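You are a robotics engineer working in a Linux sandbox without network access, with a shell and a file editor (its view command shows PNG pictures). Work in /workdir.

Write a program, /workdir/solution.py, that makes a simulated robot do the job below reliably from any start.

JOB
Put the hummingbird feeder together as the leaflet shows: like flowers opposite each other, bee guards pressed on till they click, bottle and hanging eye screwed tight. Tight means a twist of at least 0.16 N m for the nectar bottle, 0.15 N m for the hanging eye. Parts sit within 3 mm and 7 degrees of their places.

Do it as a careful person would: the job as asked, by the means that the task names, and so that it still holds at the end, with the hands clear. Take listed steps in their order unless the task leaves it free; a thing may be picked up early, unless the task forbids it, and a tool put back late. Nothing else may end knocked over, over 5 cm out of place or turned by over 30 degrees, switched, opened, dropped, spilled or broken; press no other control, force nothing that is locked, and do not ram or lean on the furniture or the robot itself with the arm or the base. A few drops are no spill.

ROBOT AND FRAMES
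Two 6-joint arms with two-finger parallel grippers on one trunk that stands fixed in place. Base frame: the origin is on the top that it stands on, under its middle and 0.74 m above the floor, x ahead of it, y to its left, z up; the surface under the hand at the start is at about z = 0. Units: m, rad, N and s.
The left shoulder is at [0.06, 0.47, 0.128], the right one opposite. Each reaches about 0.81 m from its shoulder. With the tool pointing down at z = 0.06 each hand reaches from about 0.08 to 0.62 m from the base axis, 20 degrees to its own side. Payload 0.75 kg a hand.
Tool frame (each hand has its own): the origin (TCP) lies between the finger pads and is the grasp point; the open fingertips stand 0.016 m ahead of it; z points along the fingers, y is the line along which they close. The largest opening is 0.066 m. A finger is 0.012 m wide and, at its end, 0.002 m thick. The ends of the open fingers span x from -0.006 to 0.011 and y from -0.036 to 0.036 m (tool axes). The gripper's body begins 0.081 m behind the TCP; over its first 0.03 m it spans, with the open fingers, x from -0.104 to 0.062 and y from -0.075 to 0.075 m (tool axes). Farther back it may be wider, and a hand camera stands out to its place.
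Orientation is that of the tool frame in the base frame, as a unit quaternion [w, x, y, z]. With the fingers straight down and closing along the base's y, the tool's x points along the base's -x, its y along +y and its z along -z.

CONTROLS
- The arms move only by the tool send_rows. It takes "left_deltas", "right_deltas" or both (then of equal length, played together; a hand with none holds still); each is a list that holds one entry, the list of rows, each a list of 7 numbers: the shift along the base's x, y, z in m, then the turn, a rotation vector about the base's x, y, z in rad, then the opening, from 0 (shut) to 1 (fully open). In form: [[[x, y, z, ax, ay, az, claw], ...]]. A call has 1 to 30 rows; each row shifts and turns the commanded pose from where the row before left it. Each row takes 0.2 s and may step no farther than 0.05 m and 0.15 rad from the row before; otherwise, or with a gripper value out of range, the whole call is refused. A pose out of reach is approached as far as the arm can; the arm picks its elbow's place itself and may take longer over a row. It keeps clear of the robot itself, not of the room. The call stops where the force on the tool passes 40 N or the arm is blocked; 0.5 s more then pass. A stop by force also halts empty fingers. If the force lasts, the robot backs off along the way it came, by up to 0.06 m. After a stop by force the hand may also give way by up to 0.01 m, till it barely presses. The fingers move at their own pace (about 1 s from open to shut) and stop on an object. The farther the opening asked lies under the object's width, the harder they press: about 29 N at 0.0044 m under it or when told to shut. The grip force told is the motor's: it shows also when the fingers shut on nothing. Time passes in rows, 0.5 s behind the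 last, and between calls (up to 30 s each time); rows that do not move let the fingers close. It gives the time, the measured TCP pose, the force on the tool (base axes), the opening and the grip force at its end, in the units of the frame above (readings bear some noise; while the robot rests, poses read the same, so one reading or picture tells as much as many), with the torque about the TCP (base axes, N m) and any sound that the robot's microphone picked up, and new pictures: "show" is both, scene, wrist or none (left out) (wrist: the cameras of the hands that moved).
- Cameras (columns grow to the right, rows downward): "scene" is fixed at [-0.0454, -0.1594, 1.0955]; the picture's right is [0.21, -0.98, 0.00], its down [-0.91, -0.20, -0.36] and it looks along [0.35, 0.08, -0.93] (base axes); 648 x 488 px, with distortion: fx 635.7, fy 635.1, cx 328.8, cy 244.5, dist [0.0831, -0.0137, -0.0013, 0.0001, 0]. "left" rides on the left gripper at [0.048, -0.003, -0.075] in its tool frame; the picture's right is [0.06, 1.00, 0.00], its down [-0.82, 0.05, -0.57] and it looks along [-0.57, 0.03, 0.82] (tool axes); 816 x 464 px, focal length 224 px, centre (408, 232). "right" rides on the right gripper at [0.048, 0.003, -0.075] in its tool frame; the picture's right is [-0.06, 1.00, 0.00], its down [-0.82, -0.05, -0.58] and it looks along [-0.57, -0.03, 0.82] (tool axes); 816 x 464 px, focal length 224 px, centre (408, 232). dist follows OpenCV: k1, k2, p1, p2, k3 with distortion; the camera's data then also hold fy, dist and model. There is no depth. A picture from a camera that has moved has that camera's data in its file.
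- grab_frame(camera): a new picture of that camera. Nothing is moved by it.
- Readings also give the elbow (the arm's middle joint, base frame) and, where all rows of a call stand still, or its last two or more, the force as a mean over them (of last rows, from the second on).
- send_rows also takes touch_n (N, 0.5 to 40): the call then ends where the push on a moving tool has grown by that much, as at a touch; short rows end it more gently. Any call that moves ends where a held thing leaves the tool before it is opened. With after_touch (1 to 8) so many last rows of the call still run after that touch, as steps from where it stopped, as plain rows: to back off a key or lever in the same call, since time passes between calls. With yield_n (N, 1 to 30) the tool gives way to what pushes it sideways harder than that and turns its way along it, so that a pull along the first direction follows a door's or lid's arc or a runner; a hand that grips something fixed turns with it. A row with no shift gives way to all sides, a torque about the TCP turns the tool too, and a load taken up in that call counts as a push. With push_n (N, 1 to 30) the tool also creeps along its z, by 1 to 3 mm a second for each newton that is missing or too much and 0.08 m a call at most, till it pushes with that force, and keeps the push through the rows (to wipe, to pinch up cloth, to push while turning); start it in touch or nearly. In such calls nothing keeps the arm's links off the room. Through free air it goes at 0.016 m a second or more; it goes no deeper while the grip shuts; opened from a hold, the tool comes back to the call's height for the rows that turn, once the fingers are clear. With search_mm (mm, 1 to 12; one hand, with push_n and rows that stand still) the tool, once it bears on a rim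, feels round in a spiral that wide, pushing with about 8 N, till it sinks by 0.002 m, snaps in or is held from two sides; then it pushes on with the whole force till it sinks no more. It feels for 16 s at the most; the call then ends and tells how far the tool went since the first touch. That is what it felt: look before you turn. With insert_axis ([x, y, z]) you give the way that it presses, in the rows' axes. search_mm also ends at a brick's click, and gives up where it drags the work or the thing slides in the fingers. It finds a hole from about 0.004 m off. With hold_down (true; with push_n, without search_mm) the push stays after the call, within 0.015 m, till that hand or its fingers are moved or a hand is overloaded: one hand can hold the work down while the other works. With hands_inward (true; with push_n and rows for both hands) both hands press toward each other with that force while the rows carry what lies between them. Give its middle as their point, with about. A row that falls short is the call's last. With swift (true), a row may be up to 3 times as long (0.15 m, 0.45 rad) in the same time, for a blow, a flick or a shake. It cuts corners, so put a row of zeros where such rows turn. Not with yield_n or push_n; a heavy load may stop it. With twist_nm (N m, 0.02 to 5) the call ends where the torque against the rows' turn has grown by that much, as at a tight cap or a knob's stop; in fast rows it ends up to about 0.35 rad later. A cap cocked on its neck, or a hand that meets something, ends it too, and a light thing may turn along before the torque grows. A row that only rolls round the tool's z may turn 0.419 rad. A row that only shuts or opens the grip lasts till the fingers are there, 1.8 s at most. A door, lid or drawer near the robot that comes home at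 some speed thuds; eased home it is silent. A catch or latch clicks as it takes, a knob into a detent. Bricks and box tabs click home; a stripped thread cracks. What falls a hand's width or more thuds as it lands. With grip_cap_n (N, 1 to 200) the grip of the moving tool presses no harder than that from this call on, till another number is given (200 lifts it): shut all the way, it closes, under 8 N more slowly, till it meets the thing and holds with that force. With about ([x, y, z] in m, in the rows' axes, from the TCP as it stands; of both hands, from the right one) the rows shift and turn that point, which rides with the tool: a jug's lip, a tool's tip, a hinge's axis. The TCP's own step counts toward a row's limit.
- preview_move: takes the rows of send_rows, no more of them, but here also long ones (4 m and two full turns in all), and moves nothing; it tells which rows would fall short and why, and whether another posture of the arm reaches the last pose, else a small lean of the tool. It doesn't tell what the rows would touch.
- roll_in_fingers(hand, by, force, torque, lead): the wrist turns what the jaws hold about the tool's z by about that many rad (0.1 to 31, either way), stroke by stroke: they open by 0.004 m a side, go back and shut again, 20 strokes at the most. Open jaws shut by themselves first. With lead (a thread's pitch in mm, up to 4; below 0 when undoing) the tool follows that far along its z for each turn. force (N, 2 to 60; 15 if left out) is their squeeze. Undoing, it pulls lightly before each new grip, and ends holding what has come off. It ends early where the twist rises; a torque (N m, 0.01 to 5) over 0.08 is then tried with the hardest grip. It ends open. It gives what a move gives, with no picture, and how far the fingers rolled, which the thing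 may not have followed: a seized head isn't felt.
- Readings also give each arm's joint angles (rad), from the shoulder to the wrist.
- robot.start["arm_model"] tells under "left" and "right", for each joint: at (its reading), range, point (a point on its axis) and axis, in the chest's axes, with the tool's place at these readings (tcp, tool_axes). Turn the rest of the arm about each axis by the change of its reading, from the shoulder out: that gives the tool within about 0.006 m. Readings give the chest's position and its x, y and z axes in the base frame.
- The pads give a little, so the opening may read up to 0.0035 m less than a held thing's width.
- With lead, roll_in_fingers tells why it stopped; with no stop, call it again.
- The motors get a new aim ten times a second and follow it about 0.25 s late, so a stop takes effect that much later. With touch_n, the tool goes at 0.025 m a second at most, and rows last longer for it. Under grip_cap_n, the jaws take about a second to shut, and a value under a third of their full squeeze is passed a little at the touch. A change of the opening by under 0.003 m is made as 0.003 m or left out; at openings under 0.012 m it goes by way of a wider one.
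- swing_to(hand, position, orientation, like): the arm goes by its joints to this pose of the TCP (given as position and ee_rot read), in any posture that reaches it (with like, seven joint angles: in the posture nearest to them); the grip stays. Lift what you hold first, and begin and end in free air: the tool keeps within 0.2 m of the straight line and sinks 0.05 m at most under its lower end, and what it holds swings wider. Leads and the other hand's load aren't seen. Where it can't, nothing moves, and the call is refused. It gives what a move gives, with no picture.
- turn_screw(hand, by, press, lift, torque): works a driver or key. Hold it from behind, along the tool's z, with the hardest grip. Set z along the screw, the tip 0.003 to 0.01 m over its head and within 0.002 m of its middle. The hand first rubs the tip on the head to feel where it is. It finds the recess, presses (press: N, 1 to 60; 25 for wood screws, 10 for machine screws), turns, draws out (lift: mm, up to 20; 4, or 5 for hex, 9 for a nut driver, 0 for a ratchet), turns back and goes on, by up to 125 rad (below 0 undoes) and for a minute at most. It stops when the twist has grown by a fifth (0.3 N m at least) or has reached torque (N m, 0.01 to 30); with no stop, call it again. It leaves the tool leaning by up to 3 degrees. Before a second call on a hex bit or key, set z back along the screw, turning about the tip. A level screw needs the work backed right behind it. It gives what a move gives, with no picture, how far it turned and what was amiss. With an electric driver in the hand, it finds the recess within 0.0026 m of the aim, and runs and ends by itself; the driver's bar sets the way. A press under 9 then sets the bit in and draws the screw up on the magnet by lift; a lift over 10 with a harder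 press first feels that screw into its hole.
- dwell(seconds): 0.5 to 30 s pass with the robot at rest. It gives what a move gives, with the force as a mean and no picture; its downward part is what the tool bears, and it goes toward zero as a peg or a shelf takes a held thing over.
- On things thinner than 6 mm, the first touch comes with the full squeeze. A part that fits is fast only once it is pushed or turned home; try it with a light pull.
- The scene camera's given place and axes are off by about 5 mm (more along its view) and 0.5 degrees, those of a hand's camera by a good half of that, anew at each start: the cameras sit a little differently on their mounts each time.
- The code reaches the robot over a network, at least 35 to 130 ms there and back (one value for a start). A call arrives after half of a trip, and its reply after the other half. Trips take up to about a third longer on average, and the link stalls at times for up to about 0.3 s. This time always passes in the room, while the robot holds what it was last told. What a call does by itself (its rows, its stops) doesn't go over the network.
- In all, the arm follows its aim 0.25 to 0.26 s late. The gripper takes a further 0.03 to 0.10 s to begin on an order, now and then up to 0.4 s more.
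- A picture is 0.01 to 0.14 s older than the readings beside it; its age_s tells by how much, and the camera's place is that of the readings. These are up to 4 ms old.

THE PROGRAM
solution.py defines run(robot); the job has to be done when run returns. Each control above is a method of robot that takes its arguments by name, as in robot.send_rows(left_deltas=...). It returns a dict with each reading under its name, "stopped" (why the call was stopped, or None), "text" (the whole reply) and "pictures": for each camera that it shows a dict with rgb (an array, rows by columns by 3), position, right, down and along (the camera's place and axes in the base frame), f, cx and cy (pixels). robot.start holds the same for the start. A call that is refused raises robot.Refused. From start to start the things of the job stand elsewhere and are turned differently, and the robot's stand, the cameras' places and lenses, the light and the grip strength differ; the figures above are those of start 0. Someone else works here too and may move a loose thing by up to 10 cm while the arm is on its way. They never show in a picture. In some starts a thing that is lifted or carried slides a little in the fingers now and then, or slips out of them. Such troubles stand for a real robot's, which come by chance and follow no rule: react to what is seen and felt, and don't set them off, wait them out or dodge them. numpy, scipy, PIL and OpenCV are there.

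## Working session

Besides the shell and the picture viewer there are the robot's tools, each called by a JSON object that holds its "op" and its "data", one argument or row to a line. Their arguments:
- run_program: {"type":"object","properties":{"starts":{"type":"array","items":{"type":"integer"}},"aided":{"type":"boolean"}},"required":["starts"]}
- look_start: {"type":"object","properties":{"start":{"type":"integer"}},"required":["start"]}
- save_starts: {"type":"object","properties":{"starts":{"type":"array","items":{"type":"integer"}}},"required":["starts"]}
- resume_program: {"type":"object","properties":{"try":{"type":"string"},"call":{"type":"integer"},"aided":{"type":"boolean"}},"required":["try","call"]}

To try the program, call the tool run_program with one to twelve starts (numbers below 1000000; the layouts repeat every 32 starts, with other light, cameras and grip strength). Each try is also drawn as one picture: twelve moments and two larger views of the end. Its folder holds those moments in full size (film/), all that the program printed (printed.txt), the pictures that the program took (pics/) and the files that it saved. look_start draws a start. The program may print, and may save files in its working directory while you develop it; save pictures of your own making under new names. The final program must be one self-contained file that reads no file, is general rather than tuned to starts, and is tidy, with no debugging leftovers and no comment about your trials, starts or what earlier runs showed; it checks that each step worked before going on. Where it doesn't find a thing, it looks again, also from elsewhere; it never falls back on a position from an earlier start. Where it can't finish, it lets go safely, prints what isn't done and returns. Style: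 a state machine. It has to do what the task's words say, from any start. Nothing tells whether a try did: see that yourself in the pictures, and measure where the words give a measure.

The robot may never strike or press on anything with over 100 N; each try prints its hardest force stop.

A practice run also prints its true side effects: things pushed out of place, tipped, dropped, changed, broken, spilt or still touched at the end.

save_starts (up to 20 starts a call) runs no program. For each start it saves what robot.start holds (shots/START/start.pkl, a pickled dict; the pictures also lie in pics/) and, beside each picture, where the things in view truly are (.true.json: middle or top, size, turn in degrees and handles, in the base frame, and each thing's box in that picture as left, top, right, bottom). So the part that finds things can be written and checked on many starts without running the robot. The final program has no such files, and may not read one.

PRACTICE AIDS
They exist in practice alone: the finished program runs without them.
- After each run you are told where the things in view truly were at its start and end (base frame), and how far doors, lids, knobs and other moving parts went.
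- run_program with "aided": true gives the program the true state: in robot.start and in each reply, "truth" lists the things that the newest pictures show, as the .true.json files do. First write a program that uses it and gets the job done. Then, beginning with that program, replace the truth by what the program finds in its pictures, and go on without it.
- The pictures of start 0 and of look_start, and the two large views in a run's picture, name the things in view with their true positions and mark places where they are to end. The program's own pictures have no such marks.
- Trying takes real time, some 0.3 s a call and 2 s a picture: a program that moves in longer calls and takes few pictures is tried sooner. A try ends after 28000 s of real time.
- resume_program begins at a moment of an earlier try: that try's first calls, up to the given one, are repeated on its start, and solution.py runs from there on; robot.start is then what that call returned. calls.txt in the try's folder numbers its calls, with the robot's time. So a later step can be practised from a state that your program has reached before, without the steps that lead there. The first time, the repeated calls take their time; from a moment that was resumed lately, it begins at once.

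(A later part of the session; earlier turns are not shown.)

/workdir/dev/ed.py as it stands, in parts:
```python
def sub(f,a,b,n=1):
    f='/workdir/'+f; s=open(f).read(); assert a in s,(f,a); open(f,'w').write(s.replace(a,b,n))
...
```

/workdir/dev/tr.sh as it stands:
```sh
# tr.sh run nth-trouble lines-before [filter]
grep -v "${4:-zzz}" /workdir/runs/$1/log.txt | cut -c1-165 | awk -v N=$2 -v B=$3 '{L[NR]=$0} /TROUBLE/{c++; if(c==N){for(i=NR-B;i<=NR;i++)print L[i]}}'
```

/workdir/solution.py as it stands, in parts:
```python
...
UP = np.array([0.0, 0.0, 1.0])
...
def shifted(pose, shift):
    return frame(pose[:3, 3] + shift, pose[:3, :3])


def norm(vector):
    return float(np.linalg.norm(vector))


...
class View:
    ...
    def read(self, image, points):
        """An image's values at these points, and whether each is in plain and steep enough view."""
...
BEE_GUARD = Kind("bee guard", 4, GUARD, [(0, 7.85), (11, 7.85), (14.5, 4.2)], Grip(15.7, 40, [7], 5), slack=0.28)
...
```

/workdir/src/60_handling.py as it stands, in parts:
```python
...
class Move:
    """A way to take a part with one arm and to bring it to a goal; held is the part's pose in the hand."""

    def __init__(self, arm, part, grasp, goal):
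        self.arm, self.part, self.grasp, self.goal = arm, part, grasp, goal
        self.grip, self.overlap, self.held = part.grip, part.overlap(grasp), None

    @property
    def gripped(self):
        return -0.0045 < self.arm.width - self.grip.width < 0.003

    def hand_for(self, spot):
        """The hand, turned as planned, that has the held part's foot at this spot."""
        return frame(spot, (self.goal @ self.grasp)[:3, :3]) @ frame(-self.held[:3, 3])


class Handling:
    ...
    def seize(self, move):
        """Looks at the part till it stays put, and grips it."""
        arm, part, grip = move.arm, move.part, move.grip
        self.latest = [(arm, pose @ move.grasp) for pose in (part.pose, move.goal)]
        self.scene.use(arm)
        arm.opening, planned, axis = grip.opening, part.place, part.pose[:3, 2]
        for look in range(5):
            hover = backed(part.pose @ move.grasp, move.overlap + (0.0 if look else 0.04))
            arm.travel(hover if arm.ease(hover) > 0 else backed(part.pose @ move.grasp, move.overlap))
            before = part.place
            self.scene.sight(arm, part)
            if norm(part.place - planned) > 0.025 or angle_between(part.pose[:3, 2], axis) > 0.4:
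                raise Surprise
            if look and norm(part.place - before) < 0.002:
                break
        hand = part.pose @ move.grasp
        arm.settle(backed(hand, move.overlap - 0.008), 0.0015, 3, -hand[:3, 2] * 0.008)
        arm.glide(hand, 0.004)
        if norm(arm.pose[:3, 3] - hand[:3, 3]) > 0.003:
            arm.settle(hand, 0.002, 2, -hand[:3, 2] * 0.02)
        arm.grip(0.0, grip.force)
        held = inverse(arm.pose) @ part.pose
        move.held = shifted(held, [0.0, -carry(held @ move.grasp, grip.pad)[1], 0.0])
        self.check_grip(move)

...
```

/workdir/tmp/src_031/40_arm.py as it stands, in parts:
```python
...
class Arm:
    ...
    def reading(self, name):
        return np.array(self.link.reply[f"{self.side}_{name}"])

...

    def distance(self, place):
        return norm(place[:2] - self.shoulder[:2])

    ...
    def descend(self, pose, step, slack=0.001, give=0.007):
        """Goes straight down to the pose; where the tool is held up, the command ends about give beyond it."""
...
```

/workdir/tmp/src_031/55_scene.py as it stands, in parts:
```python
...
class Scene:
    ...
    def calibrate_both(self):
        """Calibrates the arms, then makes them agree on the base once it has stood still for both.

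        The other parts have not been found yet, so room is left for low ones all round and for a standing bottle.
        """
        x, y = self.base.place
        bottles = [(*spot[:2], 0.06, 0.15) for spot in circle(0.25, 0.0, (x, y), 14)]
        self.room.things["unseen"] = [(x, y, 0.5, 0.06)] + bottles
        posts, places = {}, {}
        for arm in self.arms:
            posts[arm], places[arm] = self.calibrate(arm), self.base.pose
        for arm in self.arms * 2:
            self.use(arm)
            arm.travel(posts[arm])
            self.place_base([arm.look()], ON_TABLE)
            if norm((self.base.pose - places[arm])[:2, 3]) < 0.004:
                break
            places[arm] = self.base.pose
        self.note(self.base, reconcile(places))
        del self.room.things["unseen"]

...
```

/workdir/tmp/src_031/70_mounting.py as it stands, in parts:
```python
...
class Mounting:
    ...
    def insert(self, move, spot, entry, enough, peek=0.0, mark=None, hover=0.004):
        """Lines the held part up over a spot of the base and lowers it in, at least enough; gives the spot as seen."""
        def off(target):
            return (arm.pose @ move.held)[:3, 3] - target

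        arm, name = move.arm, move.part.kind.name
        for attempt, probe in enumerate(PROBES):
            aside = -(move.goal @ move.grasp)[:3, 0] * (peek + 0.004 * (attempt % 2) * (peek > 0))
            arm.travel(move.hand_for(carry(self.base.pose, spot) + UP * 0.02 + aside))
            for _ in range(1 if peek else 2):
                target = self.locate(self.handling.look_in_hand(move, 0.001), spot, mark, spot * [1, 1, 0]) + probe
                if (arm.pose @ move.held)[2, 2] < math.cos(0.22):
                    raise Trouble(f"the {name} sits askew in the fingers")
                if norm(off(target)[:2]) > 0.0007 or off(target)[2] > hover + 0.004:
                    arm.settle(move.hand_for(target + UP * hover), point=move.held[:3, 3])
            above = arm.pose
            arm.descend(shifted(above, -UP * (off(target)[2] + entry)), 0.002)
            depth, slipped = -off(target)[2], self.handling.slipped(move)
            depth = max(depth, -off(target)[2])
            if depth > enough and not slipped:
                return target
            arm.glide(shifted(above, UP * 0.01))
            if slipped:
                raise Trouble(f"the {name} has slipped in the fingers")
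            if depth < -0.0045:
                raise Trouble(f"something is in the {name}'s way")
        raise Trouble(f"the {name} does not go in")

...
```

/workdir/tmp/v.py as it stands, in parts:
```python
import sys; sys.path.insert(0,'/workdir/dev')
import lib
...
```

```bash
cd /workdir; bash dev/tr.sh 031_start148 1 10 bear; echo; bash dev/tr.sh 031_start152 1 6; echo; grep -h "TAKE\|TROUBLE\|LUMP\|PINCH\|RESCUED\|survey" runs/031_start155/log.txt | cut -c1-200 | head -30; echo; bash dev/tr.sh 031_start156 2 14; grep -A3 "left arm was" runs/031_start156/log.txt | cut -c1-200 | tail -3
```

```text
#418 TAKE ant moat right [ 578.6 -283.2] -> [ 475.3 -411.1  175. ] tilts 0 0
#420      fit green 0.98/127 [ 3.1  1.6 -1.6] [ 0.   0.  -5.6]
#420   seen [ 581.7 -281.7] T(581 -286 z0 yaw122 tilt0)
#422      fit green 0.99/150 [ 0.1 -0.2 -2.9] [ 0.1 -0.   3.1]
#422   seen [ 581.7 -281.8] T(581 -286 z0 yaw122 tilt0)
#424     settled 2 [-1.1  0.9  0.3]
#428      fit green 0.89/154 [-0.5 -0.1 -3.2] [ 0.3 -0.  -0. ]
#428   held [ 1.  -0.5  1.8] w 0.0542 13.3 T(583 -286 z25 yaw122 tilt0)
#431      fit green 0.92/153 [-0.   0.1 -0.2] [ 0.3  0.1 -0.1]
#431      fit cap 0.17/82 [-5.9  0.8  6.3] [-0. -0. -0.]
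#431 TROUBLE the bottle is not where it was

#142      fit ivory 0.89/117 [ 0.  -0.1  7.4] [ 0.   0.  -0.1]
#142      fit ivory 0.78/180 [0.1 3.  2.2] [ -0.   -0.  -19.4]
#142      fit ivory 0.00/155 [0. 0. 0.] [0. 0. 0.]
#142      fit ivory 0.21/47 [-1.4  7.1  0.1] [-0.   0.  -1.6]
#142      fit ivory 0.24/42 [4.8 1.9 0. ] [ -0.   0. -24.]
#142      fit ivory 0.07/143 [ 2.2 -5.6 -0. ] [0.  0.  0.5]
#142 TROUBLE the white flower is not where it was

#65 survey bas(207 -80) per(233 300) bot(464 -87 lying) ant(471 -274) pin(354 56) pin(215 -247) whi(243 -378) whi(119 -288) bee(356 -327) bee(325 -234) bee(302 -347) han(436 58 lying)
#74 survey bas(207 -80) per(233 300) bot(464 -87 lying) ant(472 -274) pin(354 56) pin(215 -247) whi(243 -378) whi(119 -288) bee(356 -327) bee(325 -234) bee(302 -347) han(436 58 lying)
#94 survey bas(207 -80) per(233 300) bot(464 -87 lying) ant(472 -274) pin(215 -247) pin(354 56) whi(120 -287) whi(243 -378) bee(356 -327) bee(325 -235) bee(302 -347) han(436 58 lying)
#104 survey bas(207 -80) per(233 300) bot(463 -87 lying) ant(472 -274) pin(215 -247) pin(354 56) whi(120 -287) whi(243 -378) bee(356 -327) bee(325 -235) bee(302 -347) han(436 58 lying)
#104 TAKE perch ring left [233.9 300.5] -> [207.8 -80.6  32.5] tilts 0 0
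#127 TAKE white flower right [ 120.  -287.5] -> [254.4 -60.   55. ] tilts 0 0
#148 TAKE white flower right [ 243.6 -378.2] -> [ 161.8 -104.3   55. ] tilts 0 0
#168 TAKE pink flower right [ 215.3 -247.2] -> [185.3 -33.8  55. ] tilts 0 0
#189 TAKE pink flower right [354.5  56.5] -> [ 231.5 -126.7   55. ] tilts 12 12
#213 TAKE bee guard right [ 302.6 -347.6] -> [ 231.7 -128.3   55. ] tilts 0 0
#241 TAKE bee guard right [ 356.9 -327.3] -> [186.6 -34.7  55. ] tilts 0 0
#271 TAKE bee guard right [ 325.1 -235.8] -> [256.3 -58.4  55. ] tilts 0 0
#316 LUMP yellow 8 0 ('bee g', array([ 231., -132.,   54.]), 0) ('bee g', array([187., -36.,  54.]), 0) ('bee g', array([257., -62.,  54.]), 0)
#316 RESCUED False bee guard
#316 TAKE bottle right [463.5 -87.2] -> [ 241.8 -223.9   29. ] tilts 30 30
#334 TROUBLE no loose bee guard is to be seen
#364 survey bas(209 -82) bot(309 -252 lying) ant(472 -273) bee(425 -39) han(436 58 lying)
#364 TAKE bee guard right [425.8 -39.8] -> [ 162.6 -104.6   55. ] tilts 0 0
#398 TAKE bottle right [ 309.7 -252.3] -> [ 305. -255.    0.] tilts 35 55
#414 TAKE bottle right [ 305.1 -255.3] -> [209.2 -82.1  47. ] tilts 0 0
#510 TAKE ant moat right [ 472.7 -273.3] -> [205.4 -85.2 175. ] tilts 0 0
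#529 TAKE hanging eye right [436.5  58.9] -> [ 322.2 -227.6    1.8] tilts 34 62
#547 TAKE hanging eye right [ 321.2 -228.2] -> [205.4 -85.2 175. ] tilts 0 0

#316     bear 4 [ 248.2 -139.6   77.7] roll -2.37 lag -0.001 [0.  2.9 9. ] -0.03 0.0
#317     bear 10 [ 248.1 -139.6   77.5] roll -2.37 lag -0.001 [ 1.6  1.7 13.3] -0.01 0.0
#318    ! heard: snap
#318     bear 15 [ 248.  -139.9   76.4] roll -2.37 lag 0.003 [ 2.9  4.7 20.3] -0.03 0.0
#319     bear 0 [ 248.  -139.9   76.4] roll -2.37 lag 0.000 [ 3.9  5.  -2.4] 0.0 0.0
#320 TAKE bottle right [ 516.9 -408.4] -> [ 455. -360.    0.] tilts 20 70
#323      fit glass 0.78/219 [-2.2 -0.   0.1] [ 0.  -0.   0.5]
#323   seen [ 515.2 -408.8] T(513 -407 z-1 yaw-137 tilt91)
#325      fit glass 0.76/239 [-0.5  0.2 -0.2] [ 0.1 -0.1  0. ]
#325   seen [ 514.7 -408.7] T(513 -407 z-1 yaw-137 tilt91)
#327     settled 2 [-0.3  0.7  0.1]
#329     settled 1 [-0.3 -0.1  0.7]
#331 TROUBLE the fingers do not hold the bottle rightly
#332    ! stopped in row 1 (right hand): the held thing left the tool; the commanded pose is now the measured one
#332 TROUBLE the left arm was stopped: stopped in row 1 (right hand): the held thing left the tool; the commanded pose is now the measured one
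#362 survey bas(277 -92) bot(515 -414 lying) ant(352 -448) han(431 28 lying)
#362 TAKE bottle right [ 515.  -414.5] -> [ 260. -285.    0.] tilts 45 45
#364      fit glass 0.65/138 [-3.2  1.6  1. ] [-0.   0.   1.3]
```

```bash
cd /workdir; cat > tmp/p.py <<'EOF'
import sys; sys.path.insert(0,'/workdir/dev')
from ed import sub, between
f='src/70_mounting.py'
sub(f,'''            above = arm.pose
            arm.descend(shifted(above, -UP * (off(target)[2] + entry)), 0.002)
            depth, slipped = -off(target)[2], self.handling.slipped(move)
            depth = max(depth, -off(target)[2])
            if depth > enough and not slipped:
''','''            above, push = arm.pose, arm.push
            arm.descend(shifted(above, -UP * (off(target)[2] + entry)), 0.002)
            on_rim = move.part.kind is BEE_GUARD and norm(off(target)[:2]) > 0.0015 and arm.push > push + 4
            depth, slipped = -off(target)[2], self.handling.slipped(move)
            depth = max(depth, -off(target)[2])
            if depth > enough and not slipped and not on_rim:
''')
sub('src/40_arm.py','''    def distance(self, place):''','''    @property
    def push(self):
        return float(self.reading("wrist_force")[2])

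    def distance(self, place):''')
sub('src/60_handling.py','"""Looks at the part till it stays put, and grips it."""','"""Lines up over the part till two looks at it agree, and grips it."""')
sub('src/55_scene.py','then makes them agree on the base once it has stood still for both.','then makes them agree on the base where both have last seen it.')
EOF
python3 tmp/p.py; cd dev; export OMP_NUM_THREADS=1; bash dry2.sh "[0]" 19 | tail -4; cd ..; cat src/[0-8]*.py > solution.py; python3 -c "
import ast;ast.parse(open('solution.py').read())"; grep -n "#" solution.py; grep -n "print\|open(\|truth\|time\." solution.py; wc solution.py; cp solution.py tmp/final_032.py; cp -r src tmp/src_032
```

```text
moves 16.5 18
7 0 10 2s riL bo10> TROUBLE no loose bee guard is to be seen base [ 0.187 -0.019]
moves 15.6875 18
24:# ---------------------------------------------------------------- geometry
103:# ------------------------------------------------------------------ vision
327:# -------------------------------------------------------------------- parts
523:# ---------------------------------------------------------------- clearance
578:# -------------------------------------------------------------------- arms
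911:# ------------------------------------------------------------------ finding
1167:# -------------------------------------------------------------- calibration
1272:# -------------------------------------------------------------------- scene
1572:# ----------------------------------------------------------------- handling
1918:# ----------------------------------------------------------------- mounting
2254:# ------------------------------------------------------------ state machine
1906:                print(f"While putting the {move.part.kind.name} back: {trouble}")
2280:                print(f"{state.name}: {trouble}")
2358:            print(f"The hands did not get home: {trouble}")
2360:        print(f"Not done: {', '.join(left)}." if left else "The feeder is put together.")
  2364  13697 118467 solution.py
```

{"op": "run_program", "data": {
  "starts": [192,193,194,195,196,197,198,199,200,201,202,203]
}}

```text
start 192: the program ran to its end; ended at 960 s after 588 calls; force stops 1, the hardest at 40 N; side effects: none; picture: runs/032_start192/film.png
truly, at the start (base frame, m): feeder base middle [0.302, -0.023, 0.028], turned 95.0 degrees; perch ring middle [0.296, 0.344, 0.006], turned -104.0 degrees; white flower middle [0.1, -0.079, 0.006], turned -7.0 degrees; pink flower middle [0.45, 0.114, 0.006], turned -123.0 degrees; white flower middle [0.344, -0.413, 0.006], turned 137.0 degrees; pink flower middle [0.477, -0.026, 0.006], turned 4.0 degrees; ant moat middle [0.531, -0.397, 0.009], turned -66.0 degrees; bee guard middle [0.414, -0.079, 0.007], turned 69.0 degrees; bee guard middle [0.495, -0.284, 0.007], turned 37.0 degrees; bee guard middle [0.334, -0.278, 0.007], turned 136.0 degrees; bee guard middle [0.338, -0.324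, 0.007], turned -41.0 degrees; nectar bottle middle [0.191, -0.298, 0.029], turned 150.0 degrees; hanging eye middle [0.362, 0.102, 0.008], turned -105.0 degrees; bottle holder middle [0.435, -0.19, 0.009], turned -90.0 degrees; leaflet middle [0.629, 0.006, 0.133], turned -89.0 degrees
truly, at the end (base frame, m): feeder base middle [0.255, -0.094, 0.028], turned 78.0 degrees; perch ring middle [0.256, -0.094, 0.018], turned -57.0 degrees; white flower middle [0.284, -0.138, 0.04], turned 111.0 degrees; pink flower middle [0.211, -0.125, 0.04], turned -79.0 degrees; white flower middle [0.225, -0.05, 0.04], turned 177.0 degrees; pink flower middle [0.3, -0.065, 0.04], turned -26.0 degrees; ant moat middle [0.255, -0.095, 0.165], turned 119.0 degrees; bee guard middle [0.211, -0.124, 0.054], turned -24.0 degrees; bee guard middle [0.299, -0.065, 0.054], turned 68.0 degrees; bee guard middle [0.226, -0.05, 0.054], turned -101.0 degrees; bee guard middle [0.284, -0.139, 0.054], turned -100.0 degrees; nectar bottle middle [0.255, -0.094, 0.105], turned 1.0 degrees; hanging eye middle [0.255, -0.094, 0.19], turned 175.0 degrees; bottle holder middle [0.435, -0.19, 0.009], turned -90.0 degrees
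The feeder is put together.

start 193: the program ran to its end; ended at 1358 s after 853 calls; force stops 1, the hardest at 40 N; side effects: none; picture: runs/032_start193/film.png
truly, at the start (base frame, m): feeder base middle [0.32, 0.0, 0.028], turned -90.0 degrees; perch ring middle [0.279, 0.307, 0.006], turned 16.0 degrees; white flower middle [0.189, 0.063, 0.006], turned -92.0 degrees; pink flower middle [0.434, -0.003, 0.006], turned -87.0 degrees; white flower middle [0.289, -0.239, 0.006], turned -82.0 degrees; pink flower middle [0.462, -0.368, 0.006], turned 122.0 degrees; ant moat middle [0.391, -0.327, 0.009], turned 92.0 degrees; bee guard middle [0.463, -0.283, 0.007], turned 41.0 degrees; bee guard middle [0.425, -0.055, 0.007], turned -99.0 degrees; bee guard middle [0.164, -0.135, 0.007], turned -56.0 degrees; bee guard middle [0.177, -0.055, 0.007], turned -160.0 degrees; nectar bottle middle [0.155, -0.335, 0.029], turned 155.0 degrees; hanging eye middle [0.346, -0.113, 0.008], turned -90.0 degrees; bottle holder middle [0.435, -0.19, 0.009], turned -90.0 degrees; leaflet middle [0.625, -0.02, 0.133], turned -90.0 degrees
truly, at the end (base frame, m): feeder base middle [0.316, -0.106, 0.028], turned -131.0 degrees; perch ring middle [0.316, -0.106, 0.018], turned -175.0 degrees; white flower middle [0.263, -0.111, 0.04], turned -154.0 degrees; pink flower middle [0.312, -0.054, 0.04], turned -141.0 degrees; white flower middle [0.368, -0.102, 0.04], turned -157.0 degrees; pink flower middle [0.32, -0.16, 0.04], turned -102.0 degrees; ant moat middle [0.316, -0.106, 0.165], turned -56.0 degrees; bee guard middle [0.369, -0.102, 0.054], turned 43.0 degrees; bee guard middle [0.263, -0.11, 0.054], turned 39.0 degrees; bee guard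 middle [0.312, -0.054, 0.054], turned 44.0 degrees; bee guard middle [0.32, -0.159, 0.054], turned 115.0 degrees; nectar bottle middle [0.316, -0.106, 0.105], turned 111.0 degrees; hanging eye middle [0.316, -0.106, 0.19], turned -36.0 degrees; bottle holder middle [0.435, -0.19, 0.009], turned -90.0 degrees
BOTTLE: something is in the bottle's way
MOAT: the bottle is not where it was
EYE: the hanging eye has slipped in the fingers
The feeder is put together.

start 194: the program ran to its end; ended at 1059 s after 628 calls; force stops 0; side effects: none; picture: runs/032_start194/film.png
truly, at the start (base frame, m): feeder base middle [0.27, 0.05, 0.028], turned -90.0 degrees; perch ring middle [0.326, 0.274, 0.006], turned -106.0 degrees; white flower middle [0.114, -0.044, 0.006], turned 45.0 degrees; pink flower middle [0.408, -0.349, 0.006], turned -161.0 degrees; white flower middle [0.479, -0.193, 0.006], turned 121.0 degrees; pink flower middle [0.198, -0.214, 0.006], turned -83.0 degrees; ant moat middle [0.14, -0.335, 0.009], turned -67.0 degrees; bee guard middle [0.206, -0.12, 0.007], turned 98.0 degrees; bee guard middle [0.156, -0.165, 0.007], turned -45.0 degrees; bee guard middle [0.249, -0.152, 0.007], turned 45.0 degrees; bee guard middle [0.126, -0.122, 0.007], turned -77.0 degrees; nectar bottle middle [0.352, -0.194, 0.029], turned 135.0 degrees; hanging eye middle [0.397, 0.037, 0.008], turned -154.0 degrees; bottle holder middle [0.385, -0.14, 0.009], turned -90.0 degrees
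truly, at the end (base frame, m): feeder base middle [0.47, -0.396, 0.028], turned -130.0 degrees; perch ring middle [0.47, -0.397, 0.018], turned 4.0 degrees; white flower middle [0.523, -0.391, 0.04], turned 95.0 degrees; pink flower middle [0.475, -0.45, 0.04], turned -32.0 degrees; white flower middle [0.417, -0.4, 0.04], turned 136.0 degrees; pink flower middle [0.466, -0.344, 0.04], turned -141.0 degrees; ant moat middle [0.471, -0.396, 0.165], turned 76.0 degrees; bee guard middle [0.417, -0.4, 0.054], turned -61.0 degrees; bee guard middle [0.466, -0.343, 0.054], turned 52.0 degrees; bee guard middle [0.523, -0.392, 0.054], turned 62.0 degrees; bee guard middle [0.475, -0.449, 0.054], turned -167.0 degrees; nectar bottle middle [0.47, -0.396, 0.105], turned -72.0 degrees; hanging eye middle [0.47, -0.396, 0.19], turned 115.0 degrees; bottle holder middle [0.385, -0.14, 0.009], turned -90.0 degrees
BOTTLE: the bottle is not where it was
The feeder is put together.

start 195: the program ran to its end; ended at 909 s after 534 calls; force stops 1, the hardest at 40 N; side effects: none; picture: runs/032_start195/film.png
truly, at the start (base frame, m): feeder base middle [0.262, -0.038, 0.028], turned 84.0 degrees; perch ring middle [0.123, 0.201, 0.006], turned -166.0 degrees; white flower middle [0.159, -0.228, 0.006], turned -76.0 degrees; pink flower middle [0.344, -0.382, 0.006], turned -97.0 degrees; white flower middle [0.246, -0.253, 0.006], turned 80.0 degrees; pink flower middle [0.251, -0.425, 0.006], turned -172.0 degrees; ant moat middle [0.423, -0.422, 0.009], turned -88.0 degrees; bee guard middle [0.008, -0.261, 0.007], turned -98.0 degrees; bee guard middle [-0.004, -0.211, 0.007], turned -33.0 degrees; bee guard middle [0.245, -0.482, 0.007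], turned 123.0 degrees; bee guard middle [0.374, -0.139, 0.007], turned 55.0 degrees; nectar bottle middle [0.368, -0.287, 0.076], turned -78.0 degrees; hanging eye middle [0.341, 0.158, 0.008], turned 52.0 degrees; leaflet middle [0.564, -0.032, 0.133], turned -95.0 degrees; bottle holder middle [0.368, -0.287, 0.009], turned -78.0 degrees
truly, at the end (base frame, m): feeder base middle [0.244, -0.095, 0.028], turned 72.0 degrees; perch ring middle [0.244, -0.095, 0.018], turned -18.0 degrees; white flower middle [0.291, -0.072, 0.04], turned -105.0 degrees; pink flower middle [0.22, -0.048, 0.04], turned 135.0 degrees; white flower middle [0.197, -0.119, 0.04], turned 176.0 degrees; pink flower middle [0.268, -0.141, 0.04], turned 96.0 degrees; ant moat middle [0.244, -0.096, 0.165], turned 103.0 degrees; bee guard middle [0.268, -0.142, 0.054], turned 100.0 degrees; bee guard middle [0.22, -0.048, 0.054], turned -24.0 degrees; bee guard middle [0.291, -0.071, 0.054], turned 148.0 degrees; bee guard middle [0.197, -0.119, 0.054], turned -109.0 degrees; nectar bottle middle [0.244, -0.095, 0.105], turned 114.0 degrees; hanging eye middle [0.244, -0.095, 0.19], turned 179.0 degrees; bottle holder middle [0.368, -0.287, 0.009], turned -78.0 degrees
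The feeder is put together.

start 196: the program ran to its end; ended at 1776 s after 1127 calls; force stops 18, the hardest at 40 N; side effects: none; picture: runs/032_start196/film.png
truly, at the start (base frame, m): feeder base middle [0.228, -0.002, 0.028], turned 73.0 degrees; perch ring middle [0.238, 0.302, 0.006], turned 68.0 degrees; white flower middle [0.196, -0.173, 0.006], turned -153.0 degrees; pink flower middle [0.62, -0.304, 0.006], turned -9.0 degrees; white flower middle [0.376, -0.049, 0.006], turned -47.0 degrees; pink flower middle [0.403, 0.108, 0.006], turned 132.0 degrees; ant moat middle [0.356, -0.301, 0.009], turned -92.0 degrees; bee guard middle [0.351, -0.121, 0.007], turned -126.0 degrees; bee guard middle [0.436, -0.11, 0.007], turned 51.0 degrees; bee guard middle [0.238, -0.355, 0.007], turned -25.0 degrees; bee guard middle [0.341, -0.36, 0.007], turned 44.0 degrees; nectar bottle middle [0.095, -0.215, 0.029], turned 86.0 degrees; hanging eye middle [0.286, -0.195, 0.008], turned -51.0 degrees
truly, at the end (base frame, m): feeder base middle [0.487, -0.406, 0.028], turned 62.0 degrees; perch ring middle [0.487, -0.406, 0.018], turned -117.0 degrees; white flower middle [0.52, -0.448, 0.04], turned 25.0 degrees; pink flower middle [0.453, -0.447, 0.04], turned -35.0 degrees; ant moat middle [0.356, -0.301, 0.009], turned -92.0 degrees; bee guard middle [0.351, -0.121, 0.007], turned -126.0 degrees; bee guard middle [0.436, -0.11, 0.007], turned 51.0 degrees; bee guard middle [0.223, -0.104, 0.007], turned 160.0 degrees; bee guard middle [0.515, -0.451, 0.053], turned -26.0 degrees; nectar bottle middle [0.095, -0.215, 0.029], turned 86.0 degrees; hanging eye middle [0.286, -0.195, 0.008], turned -51.0 degrees; bottle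 holder middle [0.435, -0.19, 0.009], turned -90.0 degrees
FLOWERS: the white flower is not where it was
GUARDS: a bee guard has not clicked
GUARDS: a bee guard has not clicked
GUARDS: the bee guard has to be put on anew
GUARDS: a bee guard has not clicked
GUARDS: a bee guard has not clicked
GUARDS: the bee guard has to be put on anew
GUARDS: a bee guard has not clicked
GUARDS: a bee guard has not clicked
SURVEY: the right arm was stopped: out of reach
GUARDS: the bee guard has to be put on anew
GUARDS: a bee guard has not clicked
Not done: bottle, ant moat, bee guard, hanging eye.

start 197: the program ran to its end; ended at 1070 s after 628 calls; force stops 0; side effects: none; picture: runs/032_start197/film.png
truly, at the start (base frame, m): feeder base middle [0.312, 0.069, 0.028], turned -89.0 degrees; perch ring middle [0.36, 0.307, 0.006], turned -23.0 degrees; white flower middle [0.162, 0.05, 0.006], turned -71.0 degrees; pink flower middle [0.146, -0.084, 0.006], turned 121.0 degrees; white flower middle [0.409, -0.054, 0.006], turned 84.0 degrees; pink flower middle [0.199, -0.196, 0.006], turned -92.0 degrees; ant moat middle [0.391, -0.383, 0.009], turned 145.0 degrees; bee guard middle [0.252, -0.035, 0.007], turned -17.0 degrees; bee guard middle [0.383, -0.287, 0.007], turned -38.0 degrees; bee guard middle [0.513, -0.224, 0.007], turned -16.0 degrees; bee guard middle [0.325, -0.04, 0.007], turned 34.0 degrees; nectar bottle middle [0.277, -0.1, 0.029], turned -180.0 degrees; hanging eye middle [0.45, 0.047, 0.008], turned 139.0 degrees; bottle holder middle [0.435, -0.14, 0.009], turned -90.0 degrees; leaflet middle [0.631, 0.03, 0.133], turned -89.0 degrees
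truly, at the end (base frame, m): feeder base middle [0.487, -0.4, 0.028], turned -99.0 degrees; perch ring middle [0.487, -0.399, 0.018], turned -100.0 degrees; white flower middle [0.456, -0.356, 0.04], turned 113.0 degrees; pink flower middle [0.443, -0.431, 0.04], turned -149.0 degrees; white flower middle [0.517, -0.443, 0.04], turned -147.0 degrees; pink flower middle [0.531, -0.368, 0.04], turned 13.0 degrees; ant moat middle [0.487, -0.4, 0.165], turned -10.0 degrees; bee guard middle [0.518, -0.442, 0.054], turned -171.0 degrees; bee guard middle [0.53, -0.368, 0.054], turned -8.0 degrees; bee guard middle [0.444, -0.431, 0.054], turned 47.0 degrees; bee guard middle [0.456, -0.357, 0.054], turned 99.0 degrees; nectar bottle middle [0.487, -0.4, 0.105], turned -38.0 degrees; hanging eye middle [0.487, -0.4, 0.19], turned 117.0 degrees; bottle holder middle [0.435, -0.14, 0.009], turned -90.0 degrees
FLOWERS: the ant moat is not where it was
The feeder is put together.

start 198: the program ran to its end; ended at 852 s after 514 calls; force stops 0; side effects: none; picture: runs/032_start198/film.png
truly, at the start (base frame, m): feeder base middle [0.243, -0.053, 0.028], turned 110.0 degrees; perch ring middle [0.374, 0.291, 0.006], turned -71.0 degrees; white flower middle [0.449, -0.088, 0.006], turned -32.0 degrees; pink flower middle [0.256, -0.358, 0.006], turned 165.0 degrees; white flower middle [0.434, -0.325, 0.006], turned 63.0 degrees; pink flower middle [0.258, -0.468, 0.006], turned -93.0 degrees; ant moat middle [0.436, -0.434, 0.009], turned -65.0 degrees; bee guard middle [0.262, -0.413, 0.007], turned -156.0 degrees; bee guard middle [0.5, -0.158, 0.007], turned 90.0 degrees; bee guard middle [0.208, -0.365, 0.007], turned -41.0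 degrees; bee guard middle [0.153, -0.241, 0.007], turned 84.0 degrees; nectar bottle middle [0.279, -0.231, 0.029], turned -30.0 degrees; hanging eye middle [0.415, 0.079, 0.008], turned 36.0 degrees; bottle holder middle [0.435, -0.24, 0.009], turned -90.0 degrees
truly, at the end (base frame, m): feeder base middle [0.243, -0.061, 0.028], turned 114.0 degrees; perch ring middle [0.243, -0.061, 0.018], turned -109.0 degrees; white flower middle [0.225, -0.111, 0.04], turned -17.0 degrees; pink flower middle [0.193, -0.043, 0.04], turned -71.0 degrees; white flower middle [0.262, -0.011, 0.04], turned 53.0 degrees; pink flower middle [0.293, -0.081, 0.04], turned -106.0 degrees; ant moat middle [0.244, -0.061, 0.165], turned -129.0 degrees; bee guard middle [0.262, -0.011, 0.054], turned -98.0 degrees; bee guard middle [0.224, -0.11, 0.054], turned 115.0 degrees; bee guard middle [0.193, -0.042, 0.054], turned 86.0 degrees; bee guard middle [0.292, -0.08, 0.054], turned 9.0 degrees; nectar bottle middle [0.243, -0.061, 0.105], turned 25.0 degrees; hanging eye middle [0.243, -0.061, 0.19], turned -154.0 degrees; bottle holder middle [0.435, -0.24, 0.009], turned -90.0 degrees
The feeder is put together.

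start 199: the program ran to its end; ended at 1390 s after 790 calls; force stops 0; side effects: none; picture: runs/032_start199/film.png
truly, at the start (base frame, m): feeder base middle [0.187, -0.019, 0.028], turned 73.0 degrees; perch ring middle [0.194, 0.284, 0.006], turned 74.0 degrees; white flower middle [0.283, -0.158, 0.006], turned -127.0 degrees; pink flower middle [0.269, -0.241, 0.006], turned -83.0 degrees; white flower middle [0.394, -0.029, 0.006], turned -22.0 degrees; pink flower middle [0.431, -0.317, 0.006], turned 166.0 degrees; ant moat middle [0.42, -0.46, 0.009], turned 129.0 degrees; bee guard middle [0.303, -0.498, 0.007], turned -87.0 degrees; bee guard middle [0.212, -0.352, 0.007], turned -72.0 degrees; bee guard middle [0.267, -0.359, 0.007], turned -130.0 degrees; bee guard middle [0.044, -0.129, 0.007], turned -106.0 degrees; nectar bottle middle [0.039, -0.219, 0.029], turned -170.0 degrees; hanging eye middle [0.409, 0.095, 0.008], turned 9.0 degrees; bottle holder middle [0.385, -0.24, 0.009], turned -90.0 degrees; leaflet middle [0.575, -0.051, 0.133], turned -88.0 degrees
truly, at the end (base frame, m): feeder base middle [0.177, -0.073, 0.028], turned 59.0 degrees; perch ring middle [0.176, -0.073, 0.018], turned -122.0 degrees; white flower middle [0.227, -0.059, 0.04], turned 139.0 degrees; pink flower middle [0.163, -0.022, 0.04], turned -134.0 degrees; white flower middle [0.125, -0.087, 0.04], turned -118.0 degrees; pink flower middle [0.19, -0.124, 0.04], turned -22.0 degrees; ant moat middle [0.176, -0.073, 0.165], turned -29.0 degrees; bee guard middle [0.164, -0.021, 0.054], turned 23.0 degrees; bee guard middle [0.125, -0.085, 0.054], turned 94.0 degrees; bee guard middle [0.189, -0.124, 0.054], turned -138.0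 degrees; bee guard middle [0.228, -0.06, 0.054], turned -166.0 degrees; nectar bottle middle [0.177, -0.073, 0.105], turned 16.0 degrees; hanging eye middle [0.177, -0.073, 0.19], turned 13.0 degrees; bottle holder middle [0.385, -0.24, 0.009], turned -90.0 degrees
GUARDS: the bee guard is not where it was
GUARDS: the bee guard does not sit on its place
GUARDS: a bee guard has not clicked
GUARDS: a bee guard has not clicked
GUARDS: the bee guard has to be put on anew
The feeder is put together.

start 200: the program ran to its end; ended at 990 s after 586 calls; force stops 1, the hardest at 40 N; side effects: none; picture: runs/032_start200/film.png
truly, at the start (base frame, m): feeder base middle [0.332, -0.009, 0.028], turned -89.0 degrees; perch ring middle [0.396, 0.254, 0.006], turned 173.0 degrees; white flower middle [0.481, 0.021, 0.006], turned -32.0 degrees; pink flower middle [0.273, -0.218, 0.006], turned -69.0 degrees; white flower middle [0.142, -0.057, 0.006], turned -27.0 degrees; pink flower middle [0.39, -0.401, 0.006], turned -174.0 degrees; ant moat middle [0.285, -0.389, 0.009], turned -5.0 degrees; bee guard middle [0.18, 0.017, 0.007], turned 90.0 degrees; bee guard middle [0.122, -0.11, 0.007], turned -179.0 degrees; bee guard middle [0.252, -0.277, 0.007], turned 19.0 degrees; bee guard middle [0.474, -0.352, 0.007], turned -34.0 degrees; nectar bottle middle [0.498, -0.264, 0.029], turned -152.0 degrees; hanging eye middle [0.452, -0.079, 0.008], turned -51.0 degrees; bottle holder middle [0.435, -0.19, 0.009], turned -90.0 degrees
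truly, at the end (base frame, m): feeder base middle [0.274, -0.088, 0.028], turned -97.0 degrees; perch ring middle [0.275, -0.088, 0.018], turned 173.0 degrees; white flower middle [0.233, -0.121, 0.04], turned -40.0 degrees; pink flower middle [0.242, -0.047, 0.04], turned -34.0 degrees; white flower middle [0.315, -0.055, 0.04], turned -149.0 degrees; pink flower middle [0.308, -0.129, 0.04], turned 2.0 degrees; ant moat middle [0.275, -0.087, 0.165], turned -178.0 degrees; bee guard middle [0.233, -0.12, 0.054], turned -18.0 degrees; bee guard middle [0.307, -0.129, 0.054], turned 123.0 degrees; bee guard middle [0.242, -0.046, 0.054], turned 150.0 degrees; bee guard middle [0.316, -0.055, 0.054], turned -114.0 degrees; nectar bottle middle [0.274, -0.088, 0.105], turned 13.0 degrees; hanging eye middle [0.274, -0.088, 0.19], turned 28.0 degrees; bottle holder middle [0.435, -0.19, 0.009], turned -90.0 degrees
FLOWERS: the white flower does not sit on its place
The feeder is put together.

start 201: the program ran to its end; ended at 973 s after 565 calls; force stops 0; side effects: none; picture: runs/032_start201/film.png
truly, at the start (base frame, m): feeder base middle [0.214, -0.017, 0.028], turned -103.0 degrees; perch ring middle [0.312, 0.245, 0.006], turned -77.0 degrees; white flower middle [0.573, -0.254, 0.006], turned -49.0 degrees; pink flower middle [0.273, -0.401, 0.006], turned 13.0 degrees; white flower middle [0.226, -0.292, 0.006], turned -110.0 degrees; pink flower middle [0.181, -0.208, 0.006], turned 174.0 degrees; ant moat middle [0.443, -0.289, 0.009], turned -85.0 degrees; bee guard middle [0.455, 0.087, 0.007], turned -90.0 degrees; bee guard middle [0.349, -0.017, 0.007], turned -93.0 degrees; bee guard middle [0.373, -0.389,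 0.007], turned 60.0 degrees; bee guard middle [0.227, -0.362, 0.007], turned -12.0 degrees; nectar bottle middle [0.429, -0.119, 0.029], turned -31.0 degrees; hanging eye middle [0.348, 0.047, 0.008], turned 171.0 degrees; bottle holder middle [0.435, -0.19, 0.009], turned -90.0 degrees
truly, at the end (base frame, m): feeder base middle [0.209, -0.068, 0.028], turned -115.0 degrees; perch ring middle [0.209, -0.067, 0.018], turned -161.0 degrees; white flower middle [0.159, -0.087, 0.04], turned -112.0 degrees; pink flower middle [0.227, -0.118, 0.04], turned -85.0 degrees; white flower middle [0.258, -0.05, 0.04], turned -139.0 degrees; pink flower middle [0.189, -0.018, 0.04], turned 164.0 degrees; ant moat middle [0.21, -0.067, 0.165], turned -174.0 degrees; bee guard middle [0.159, -0.086, 0.054], turned 69.0 degrees; bee guard middle [0.19, -0.018, 0.054], turned 106.0 degrees; bee guard middle [0.258, -0.049, 0.054], turned 81.0 degrees; bee guard middle [0.227, -0.117, 0.054], turned -113.0 degrees; nectar bottle middle [0.209, -0.068, 0.105], turned 20.0 degrees; hanging eye middle [0.209, -0.068, 0.19], turned -168.0 degrees; bottle holder middle [0.435, -0.19, 0.009], turned -90.0 degrees
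The feeder is put together.

start 202: the program ran to its end; ended at 963 s after 590 calls; force stops 0; side effects: none; picture: runs/032_start202/film.png
truly, at the start (base frame, m): feeder base middle [0.327, 0.033, 0.028], turned -85.0 degrees; perch ring middle [0.294, 0.301, 0.006], turned -5.0 degrees; white flower middle [0.127, -0.115, 0.006], turned -28.0 degrees; pink flower middle [0.479, 0.01, 0.006], turned 76.0 degrees; white flower middle [0.148, -0.248, 0.006], turned 57.0 degrees; pink flower middle [0.215, -0.101, 0.006], turned 85.0 degrees; ant moat middle [0.575, -0.279, 0.009], turned -132.0 degrees; bee guard middle [0.23, -0.188, 0.007], turned -160.0 degrees; bee guard middle [0.291, -0.202, 0.007], turned 29.0 degrees; bee guard middle [0.353, -0.16, 0.007], turned 118.0 degrees; bee guard middle [0.3, -0.288, 0.007], turned -113.0 degrees; nectar bottle middle [0.18, 0.01, 0.029], turned -90.0 degrees; hanging eye middle [0.47, 0.335, 0.008], turned 161.0 degrees; bottle holder middle [0.435, -0.19, 0.009], turned -90.0 degrees; leaflet middle [0.623, 0.082, 0.133], turned -88.0 degrees
truly, at the end (base frame, m): feeder base middle [0.436, -0.358, 0.028], turned -90.0 degrees; perch ring middle [0.436, -0.358, 0.018], turned -135.0 degrees; white flower middle [0.398, -0.395, 0.04], turned 117.0 degrees; pink flower middle [0.474, -0.395, 0.04], turned -32.0 degrees; white flower middle [0.474, -0.32, 0.04], turned 30.0 degrees; pink flower middle [0.398, -0.32, 0.04], turned 117.0 degrees; ant moat middle [0.435, -0.358, 0.165], turned -145.0 degrees; bee guard middle [0.399, -0.32, 0.054], turned -21.0 degrees; bee guard middle [0.474, -0.395, 0.054], turned 0.0 degrees; bee guard middle [0.399, -0.395, 0.054],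 turned 28.0 degrees; bee guard middle [0.474, -0.32, 0.054], turned -75.0 degrees; nectar bottle middle [0.436, -0.358, 0.105], turned -31.0 degrees; hanging eye middle [0.436, -0.358, 0.19], turned 135.0 degrees; bottle holder middle [0.435, -0.19, 0.009], turned -90.0 degrees
FLOWERS: the white flower is not where it was
FLOWERS: the pink flower does not sit on its place
The feeder is put together.

start 203: the program ran to its end; ended at 1074 s after 628 calls; force stops 0; side effects: none; picture: runs/032_start203/film.png
truly, at the start (base frame, m): feeder base middle [0.196, -0.032, 0.028], turned -87.0 degrees; perch ring middle [0.221, 0.224, 0.006], turned 54.0 degrees; white flower middle [0.371, 0.031, 0.006], turned -47.0 degrees; pink flower middle [0.406, 0.172, 0.006], turned 144.0 degrees; white flower middle [0.256, -0.449, 0.006], turned 151.0 degrees; pink flower middle [0.497, -0.35, 0.006], turned -92.0 degrees; ant moat middle [0.352, -0.334, 0.009], turned 87.0 degrees; bee guard middle [0.344, -0.517, 0.007], turned -166.0 degrees; bee guard middle [0.423, -0.113, 0.007], turned 72.0 degrees; bee guard middle [0.151, -0.277, 0.007], turned -46.0 degrees; bee guard middle [0.188, -0.212, 0.007], turned -172.0 degrees; nectar bottle middle [0.274, -0.283, 0.029], turned -86.0 degrees; hanging eye middle [0.352, -0.094, 0.008], turned -153.0 degrees; bottle holder middle [0.385, -0.24, 0.009], turned -90.0 degrees; leaflet middle [0.569, -0.05, 0.133], turned -90.0 degrees
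truly, at the end (base frame, m): feeder base middle [0.204, -0.038, 0.028], turned -103.0 degrees; perch ring middle [0.204, -0.038, 0.018], turned 122.0 degrees; white flower middle [0.159, -0.067, 0.04], turned -112.0 degrees; pink flower middle [0.233, -0.083, 0.04], turned -4.0 degrees; white flower middle [0.247, -0.009, 0.04], turned -169.0 degrees; pink flower middle [0.175, 0.007, 0.04], turned 140.0 degrees; ant moat middle [0.205, -0.038, 0.165], turned 0.0 degrees; bee guard middle [0.232, -0.082, 0.054], turned 133.0 degrees; bee guard middle [0.249, -0.009, 0.054], turned -138.0 degrees; bee guard middle [0.176, 0.007, 0.054], turned 6.0 degrees; bee guard middle [0.159, -0.066, 0.054], turned 23.0 degrees; nectar bottle middle [0.204, -0.038, 0.105], turned 23.0 degrees; hanging eye middle [0.204, -0.038, 0.19], turned 13.0 degrees; bottle holder middle [0.385, -0.24, 0.009], turned -90.0 degrees
GUARDS: the bee guard is not where it was
The feeder is put together.
```

```bash
cd /workdir; ls runs/032_start196 | head; ls runs/032_start196/pics | wc -l; head -5 runs/032_start196/calls.txt | cut -c1-300; grep -n -i "stop" runs/032_start196/calls.txt | cut -c1-200 | head -30
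```

```text
calls.txt
film
film.png
pics
printed.txt
solution.py
624
1 0.8 s swing_to
2 2.2 s send_rows
3 3.0 s swing_to
4 5.9 s send_rows
5 5.9 s grab_frame
```

View /workdir/runs/032_start196/film.png

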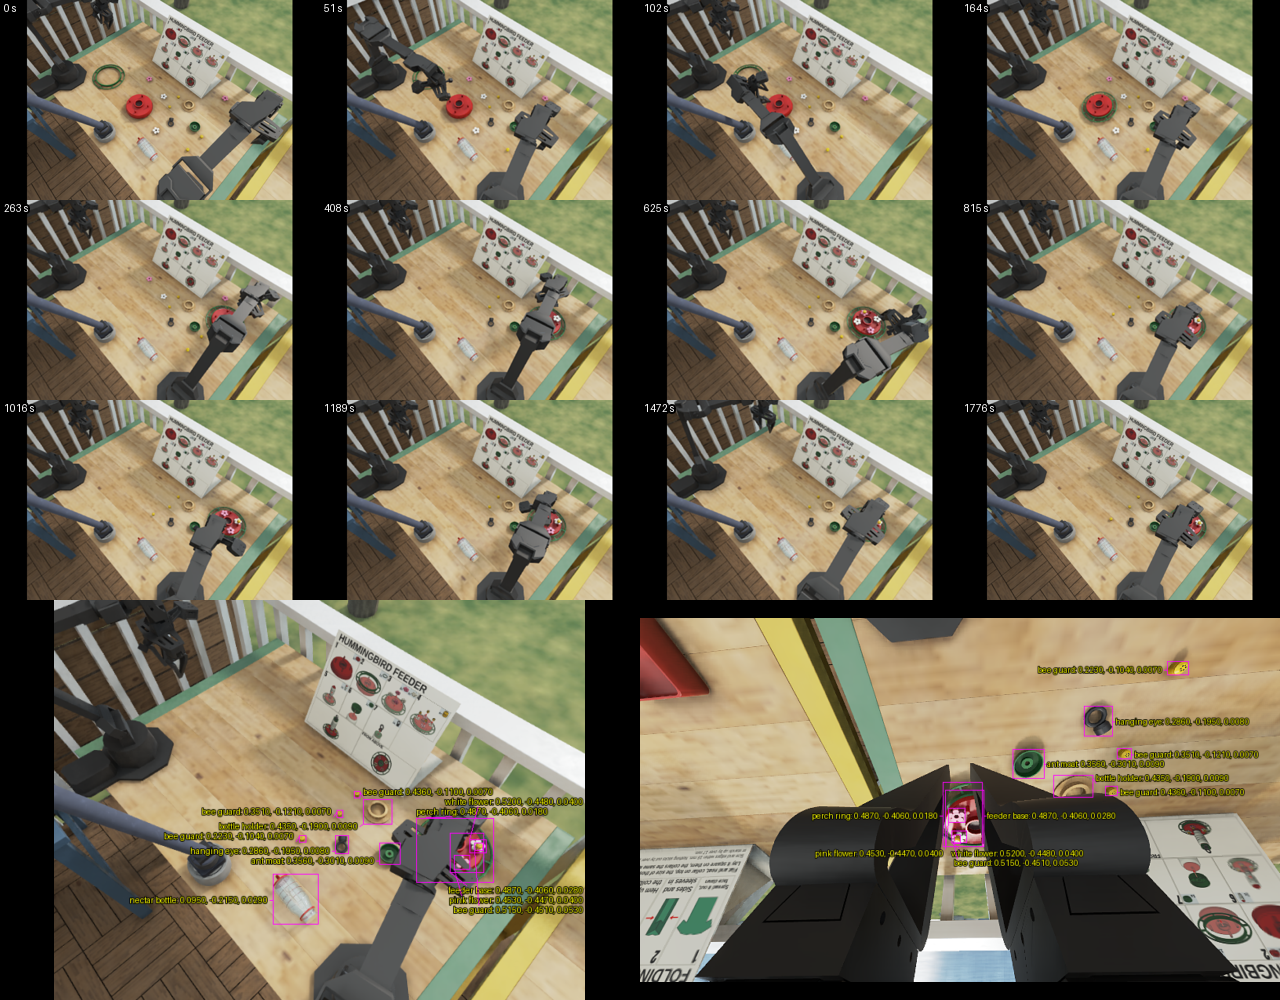

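```bash
cd /workdir; cat dev/m.py; cat runs/032_start196/printed.txt | head -5; ls runs/032_start196/pics | sed -n '1,4p;300,304p'; awk '{print $1,$2,$4}' runs/032_start196/calls.txt | awk '$3=="grab_frame"{printf "%s(%d) ",$1,$2}' | cut -c1-2600
```

```text
import sys,cv2,numpy as np,glob
# m.py dir cols x0,y0,x1,y1 scale names...
d,cols,box,sc=sys.argv[1],int(sys.argv[2]),eval(sys.argv[3]),float(sys.argv[4]); ims=[]
for n in sys.argv[5:]:
    for f in sorted(glob.glob(f'{d}/{n}')):
        im=cv2.imread(f); im=im[box[1]:box[3],box[0]:box[2]] if box else im
        im=cv2.resize(im,None,fx=sc,fy=sc,interpolation=cv2.INTER_CUBIC if sc>1 else cv2.INTER_AREA); cv2.putText(im,f.split('/')[-1][:-4],(3,14),0,.5,(255,255,255),1); ims.append(im)
h,w=max(i.shape[0] for i in ims),max(i.shape[1] for i in ims); ims=[np.pad(i,((0,h-i.shape[0]),(0,w-i.shape[1]),(0,0))) for i in ims]
while len(ims)%cols: ims.append(np.zeros_like(ims[0]))
cv2.imwrite('/workdir/tmp/a.png',np.vstack([np.hstack(ims[i:i+cols]) for i in range(0,len(ims),cols)]))
FLOWERS: the white flower is not where it was
GUARDS: a bee guard has not clicked
GUARDS: a bee guard has not clicked
GUARDS: the bee guard has to be put on anew
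GUARDS: a bee guard has not clicked
000_left.json
000_left.png
000_right.json
000_right.png
341_left.png
343_left.json
343_left.png
345_left.json
345_left.png
5(5) 7(8) 9(10) 11(12) 13(15) 15(18) 18(26) 20(29) 22(30) 24(33) 26(35) 28(39) 31(51) 33(55) 35(58) 37(62) 39(65) 41(67) 43(70) 45(73) 48(83) 50(85) 52(88) 54(91) 56(97) 58(99) 60(102) 62(104) 65(114) 67(135) 69(137) 74(143) 76(149) 78(152) 83(158) 86(167) 88(168) 93(176) 95(180) 100(185) 102(191) 104(192) 111(204) 113(206) 115(208) 117(210) 119(212) 121(216) 124(224) 126(226) 128(228) 130(230) 132(232) 134(235) 136(246) 138(248) 144(257) 146(263) 150(270) 154(274) 156(281) 158(282) 164(292) 166(294) 169(299) 173(303) 176(313) 178(316) 184(326) 186(328) 190(335) 194(339) 196(345) 198(346) 204(355) 206(360) 210(367) 214(371) 216(374) 218(375) 223(382) 225(384) 229(391) 232(394) 235(396) 249(409) 263(424) 277(438) 295(459) 297(461) 299(462) 301(465) 303(468) 305(471) 308(478) 310(481) 312(484) 314(485) 316(489) 318(492) 321(505) 335(519) 348(532) 361(545) 379(569) 381(573) 383(576) 385(578) 387(581) 389(584) 392(590) 394(593) 396(595) 398(597) 400(599) 402(602) 404(613) 406(616) 408(619) 410(621) 412(625) 414(629) 416(631) 418(634) 434(663) 436(666) 438(668) 440(670) 442(672) 444(675) 447(683) 449(686) 451(688) 453(690) 455(693) 457(697) 459(710) 461(711) 466(718) 468(722) 473(731) 476(733) 479(736) 493(749) 507(764) 521(777) 539(799) 541(801) 543(803) 545(805) 547(807) 549(810) 552(817) 554(820) 556(823) 558(825) 560(827) 562(830) 565(844) 580(863) 596(880) 611(896) 629(918) 631(921) 633(923) 635(925) 637(928) 639(931) 642(938) 644(941) 646(943) 648(945) 650(947) 652(952) 654(962) 656(965) 658(968) 660(970) 662(974) 664(978) 666(982) 668(984) 674(994) 676(997) 678(1000) 680(1002) 682(1005) 684(1008) 687(1015) 689(1018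) 691(1020) 693(1023) 695(1026) 697(1030) 699(1043) 701(1047) 703(1050) 705(1052) 707(1067) 709(1070) 711(1072) 714(1080) 716(1085) 718(1088) 721(1094) 723(1096) 725(1099) 728(1122) 730(1126) 732(1128) 734(1130) 736(1154) 738(1156) 743(1162) 745(1168) 749(1174) 752(1178) 755(1180) 769(1194) 783(1208) 797(1223) 814(1245) 816(1247) 818(1249) 820(1251) 822(1254) 824(1257) 827(1265) 829(1267) 831(1269) 833(1272) 835(1274) 837(1278) 840(1292) 842(1296) 844(1298) 846(1300) 848(1312) 850(1315) 852(1317) 855(1324) 857(1330) 859(1333) 862(1339) 864(1343) 866(1346) 869(1367) 871(1370) 873(1373) 875(1374) 878(1397) 892(1411) 907(1427) 920(1439) 941(1470) 943(1471) 945(1474) 947(1476) 949(1479) 951(1483) 954(1491) 956(1494) 958(1496) 960(1499) 962(1501) 964(1505) 967(1521) 969(1524) 971(1528) 973(1530) 975(1544) 977(1547) 979(1550) 987(1562) 989(1566) 991(1568) 993(1570) 995(1573) 997(1576) 1000(1583) 1002(1585) 1004(1587) 1006(1589) 1008(1592) 1010(1595
```

```bash
cd /workdir; python3 dev/m.py runs/032_start196/pics 4 "(310,90,510,290)" 1.6 218_right.png 223_right.png 225_right.png 229_right.png 232_right.png 235_right.png 249_right.png 263_right.png 321_right.png 335_right.png 476_right.png 479_right.png
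```

```text
(no output)
```

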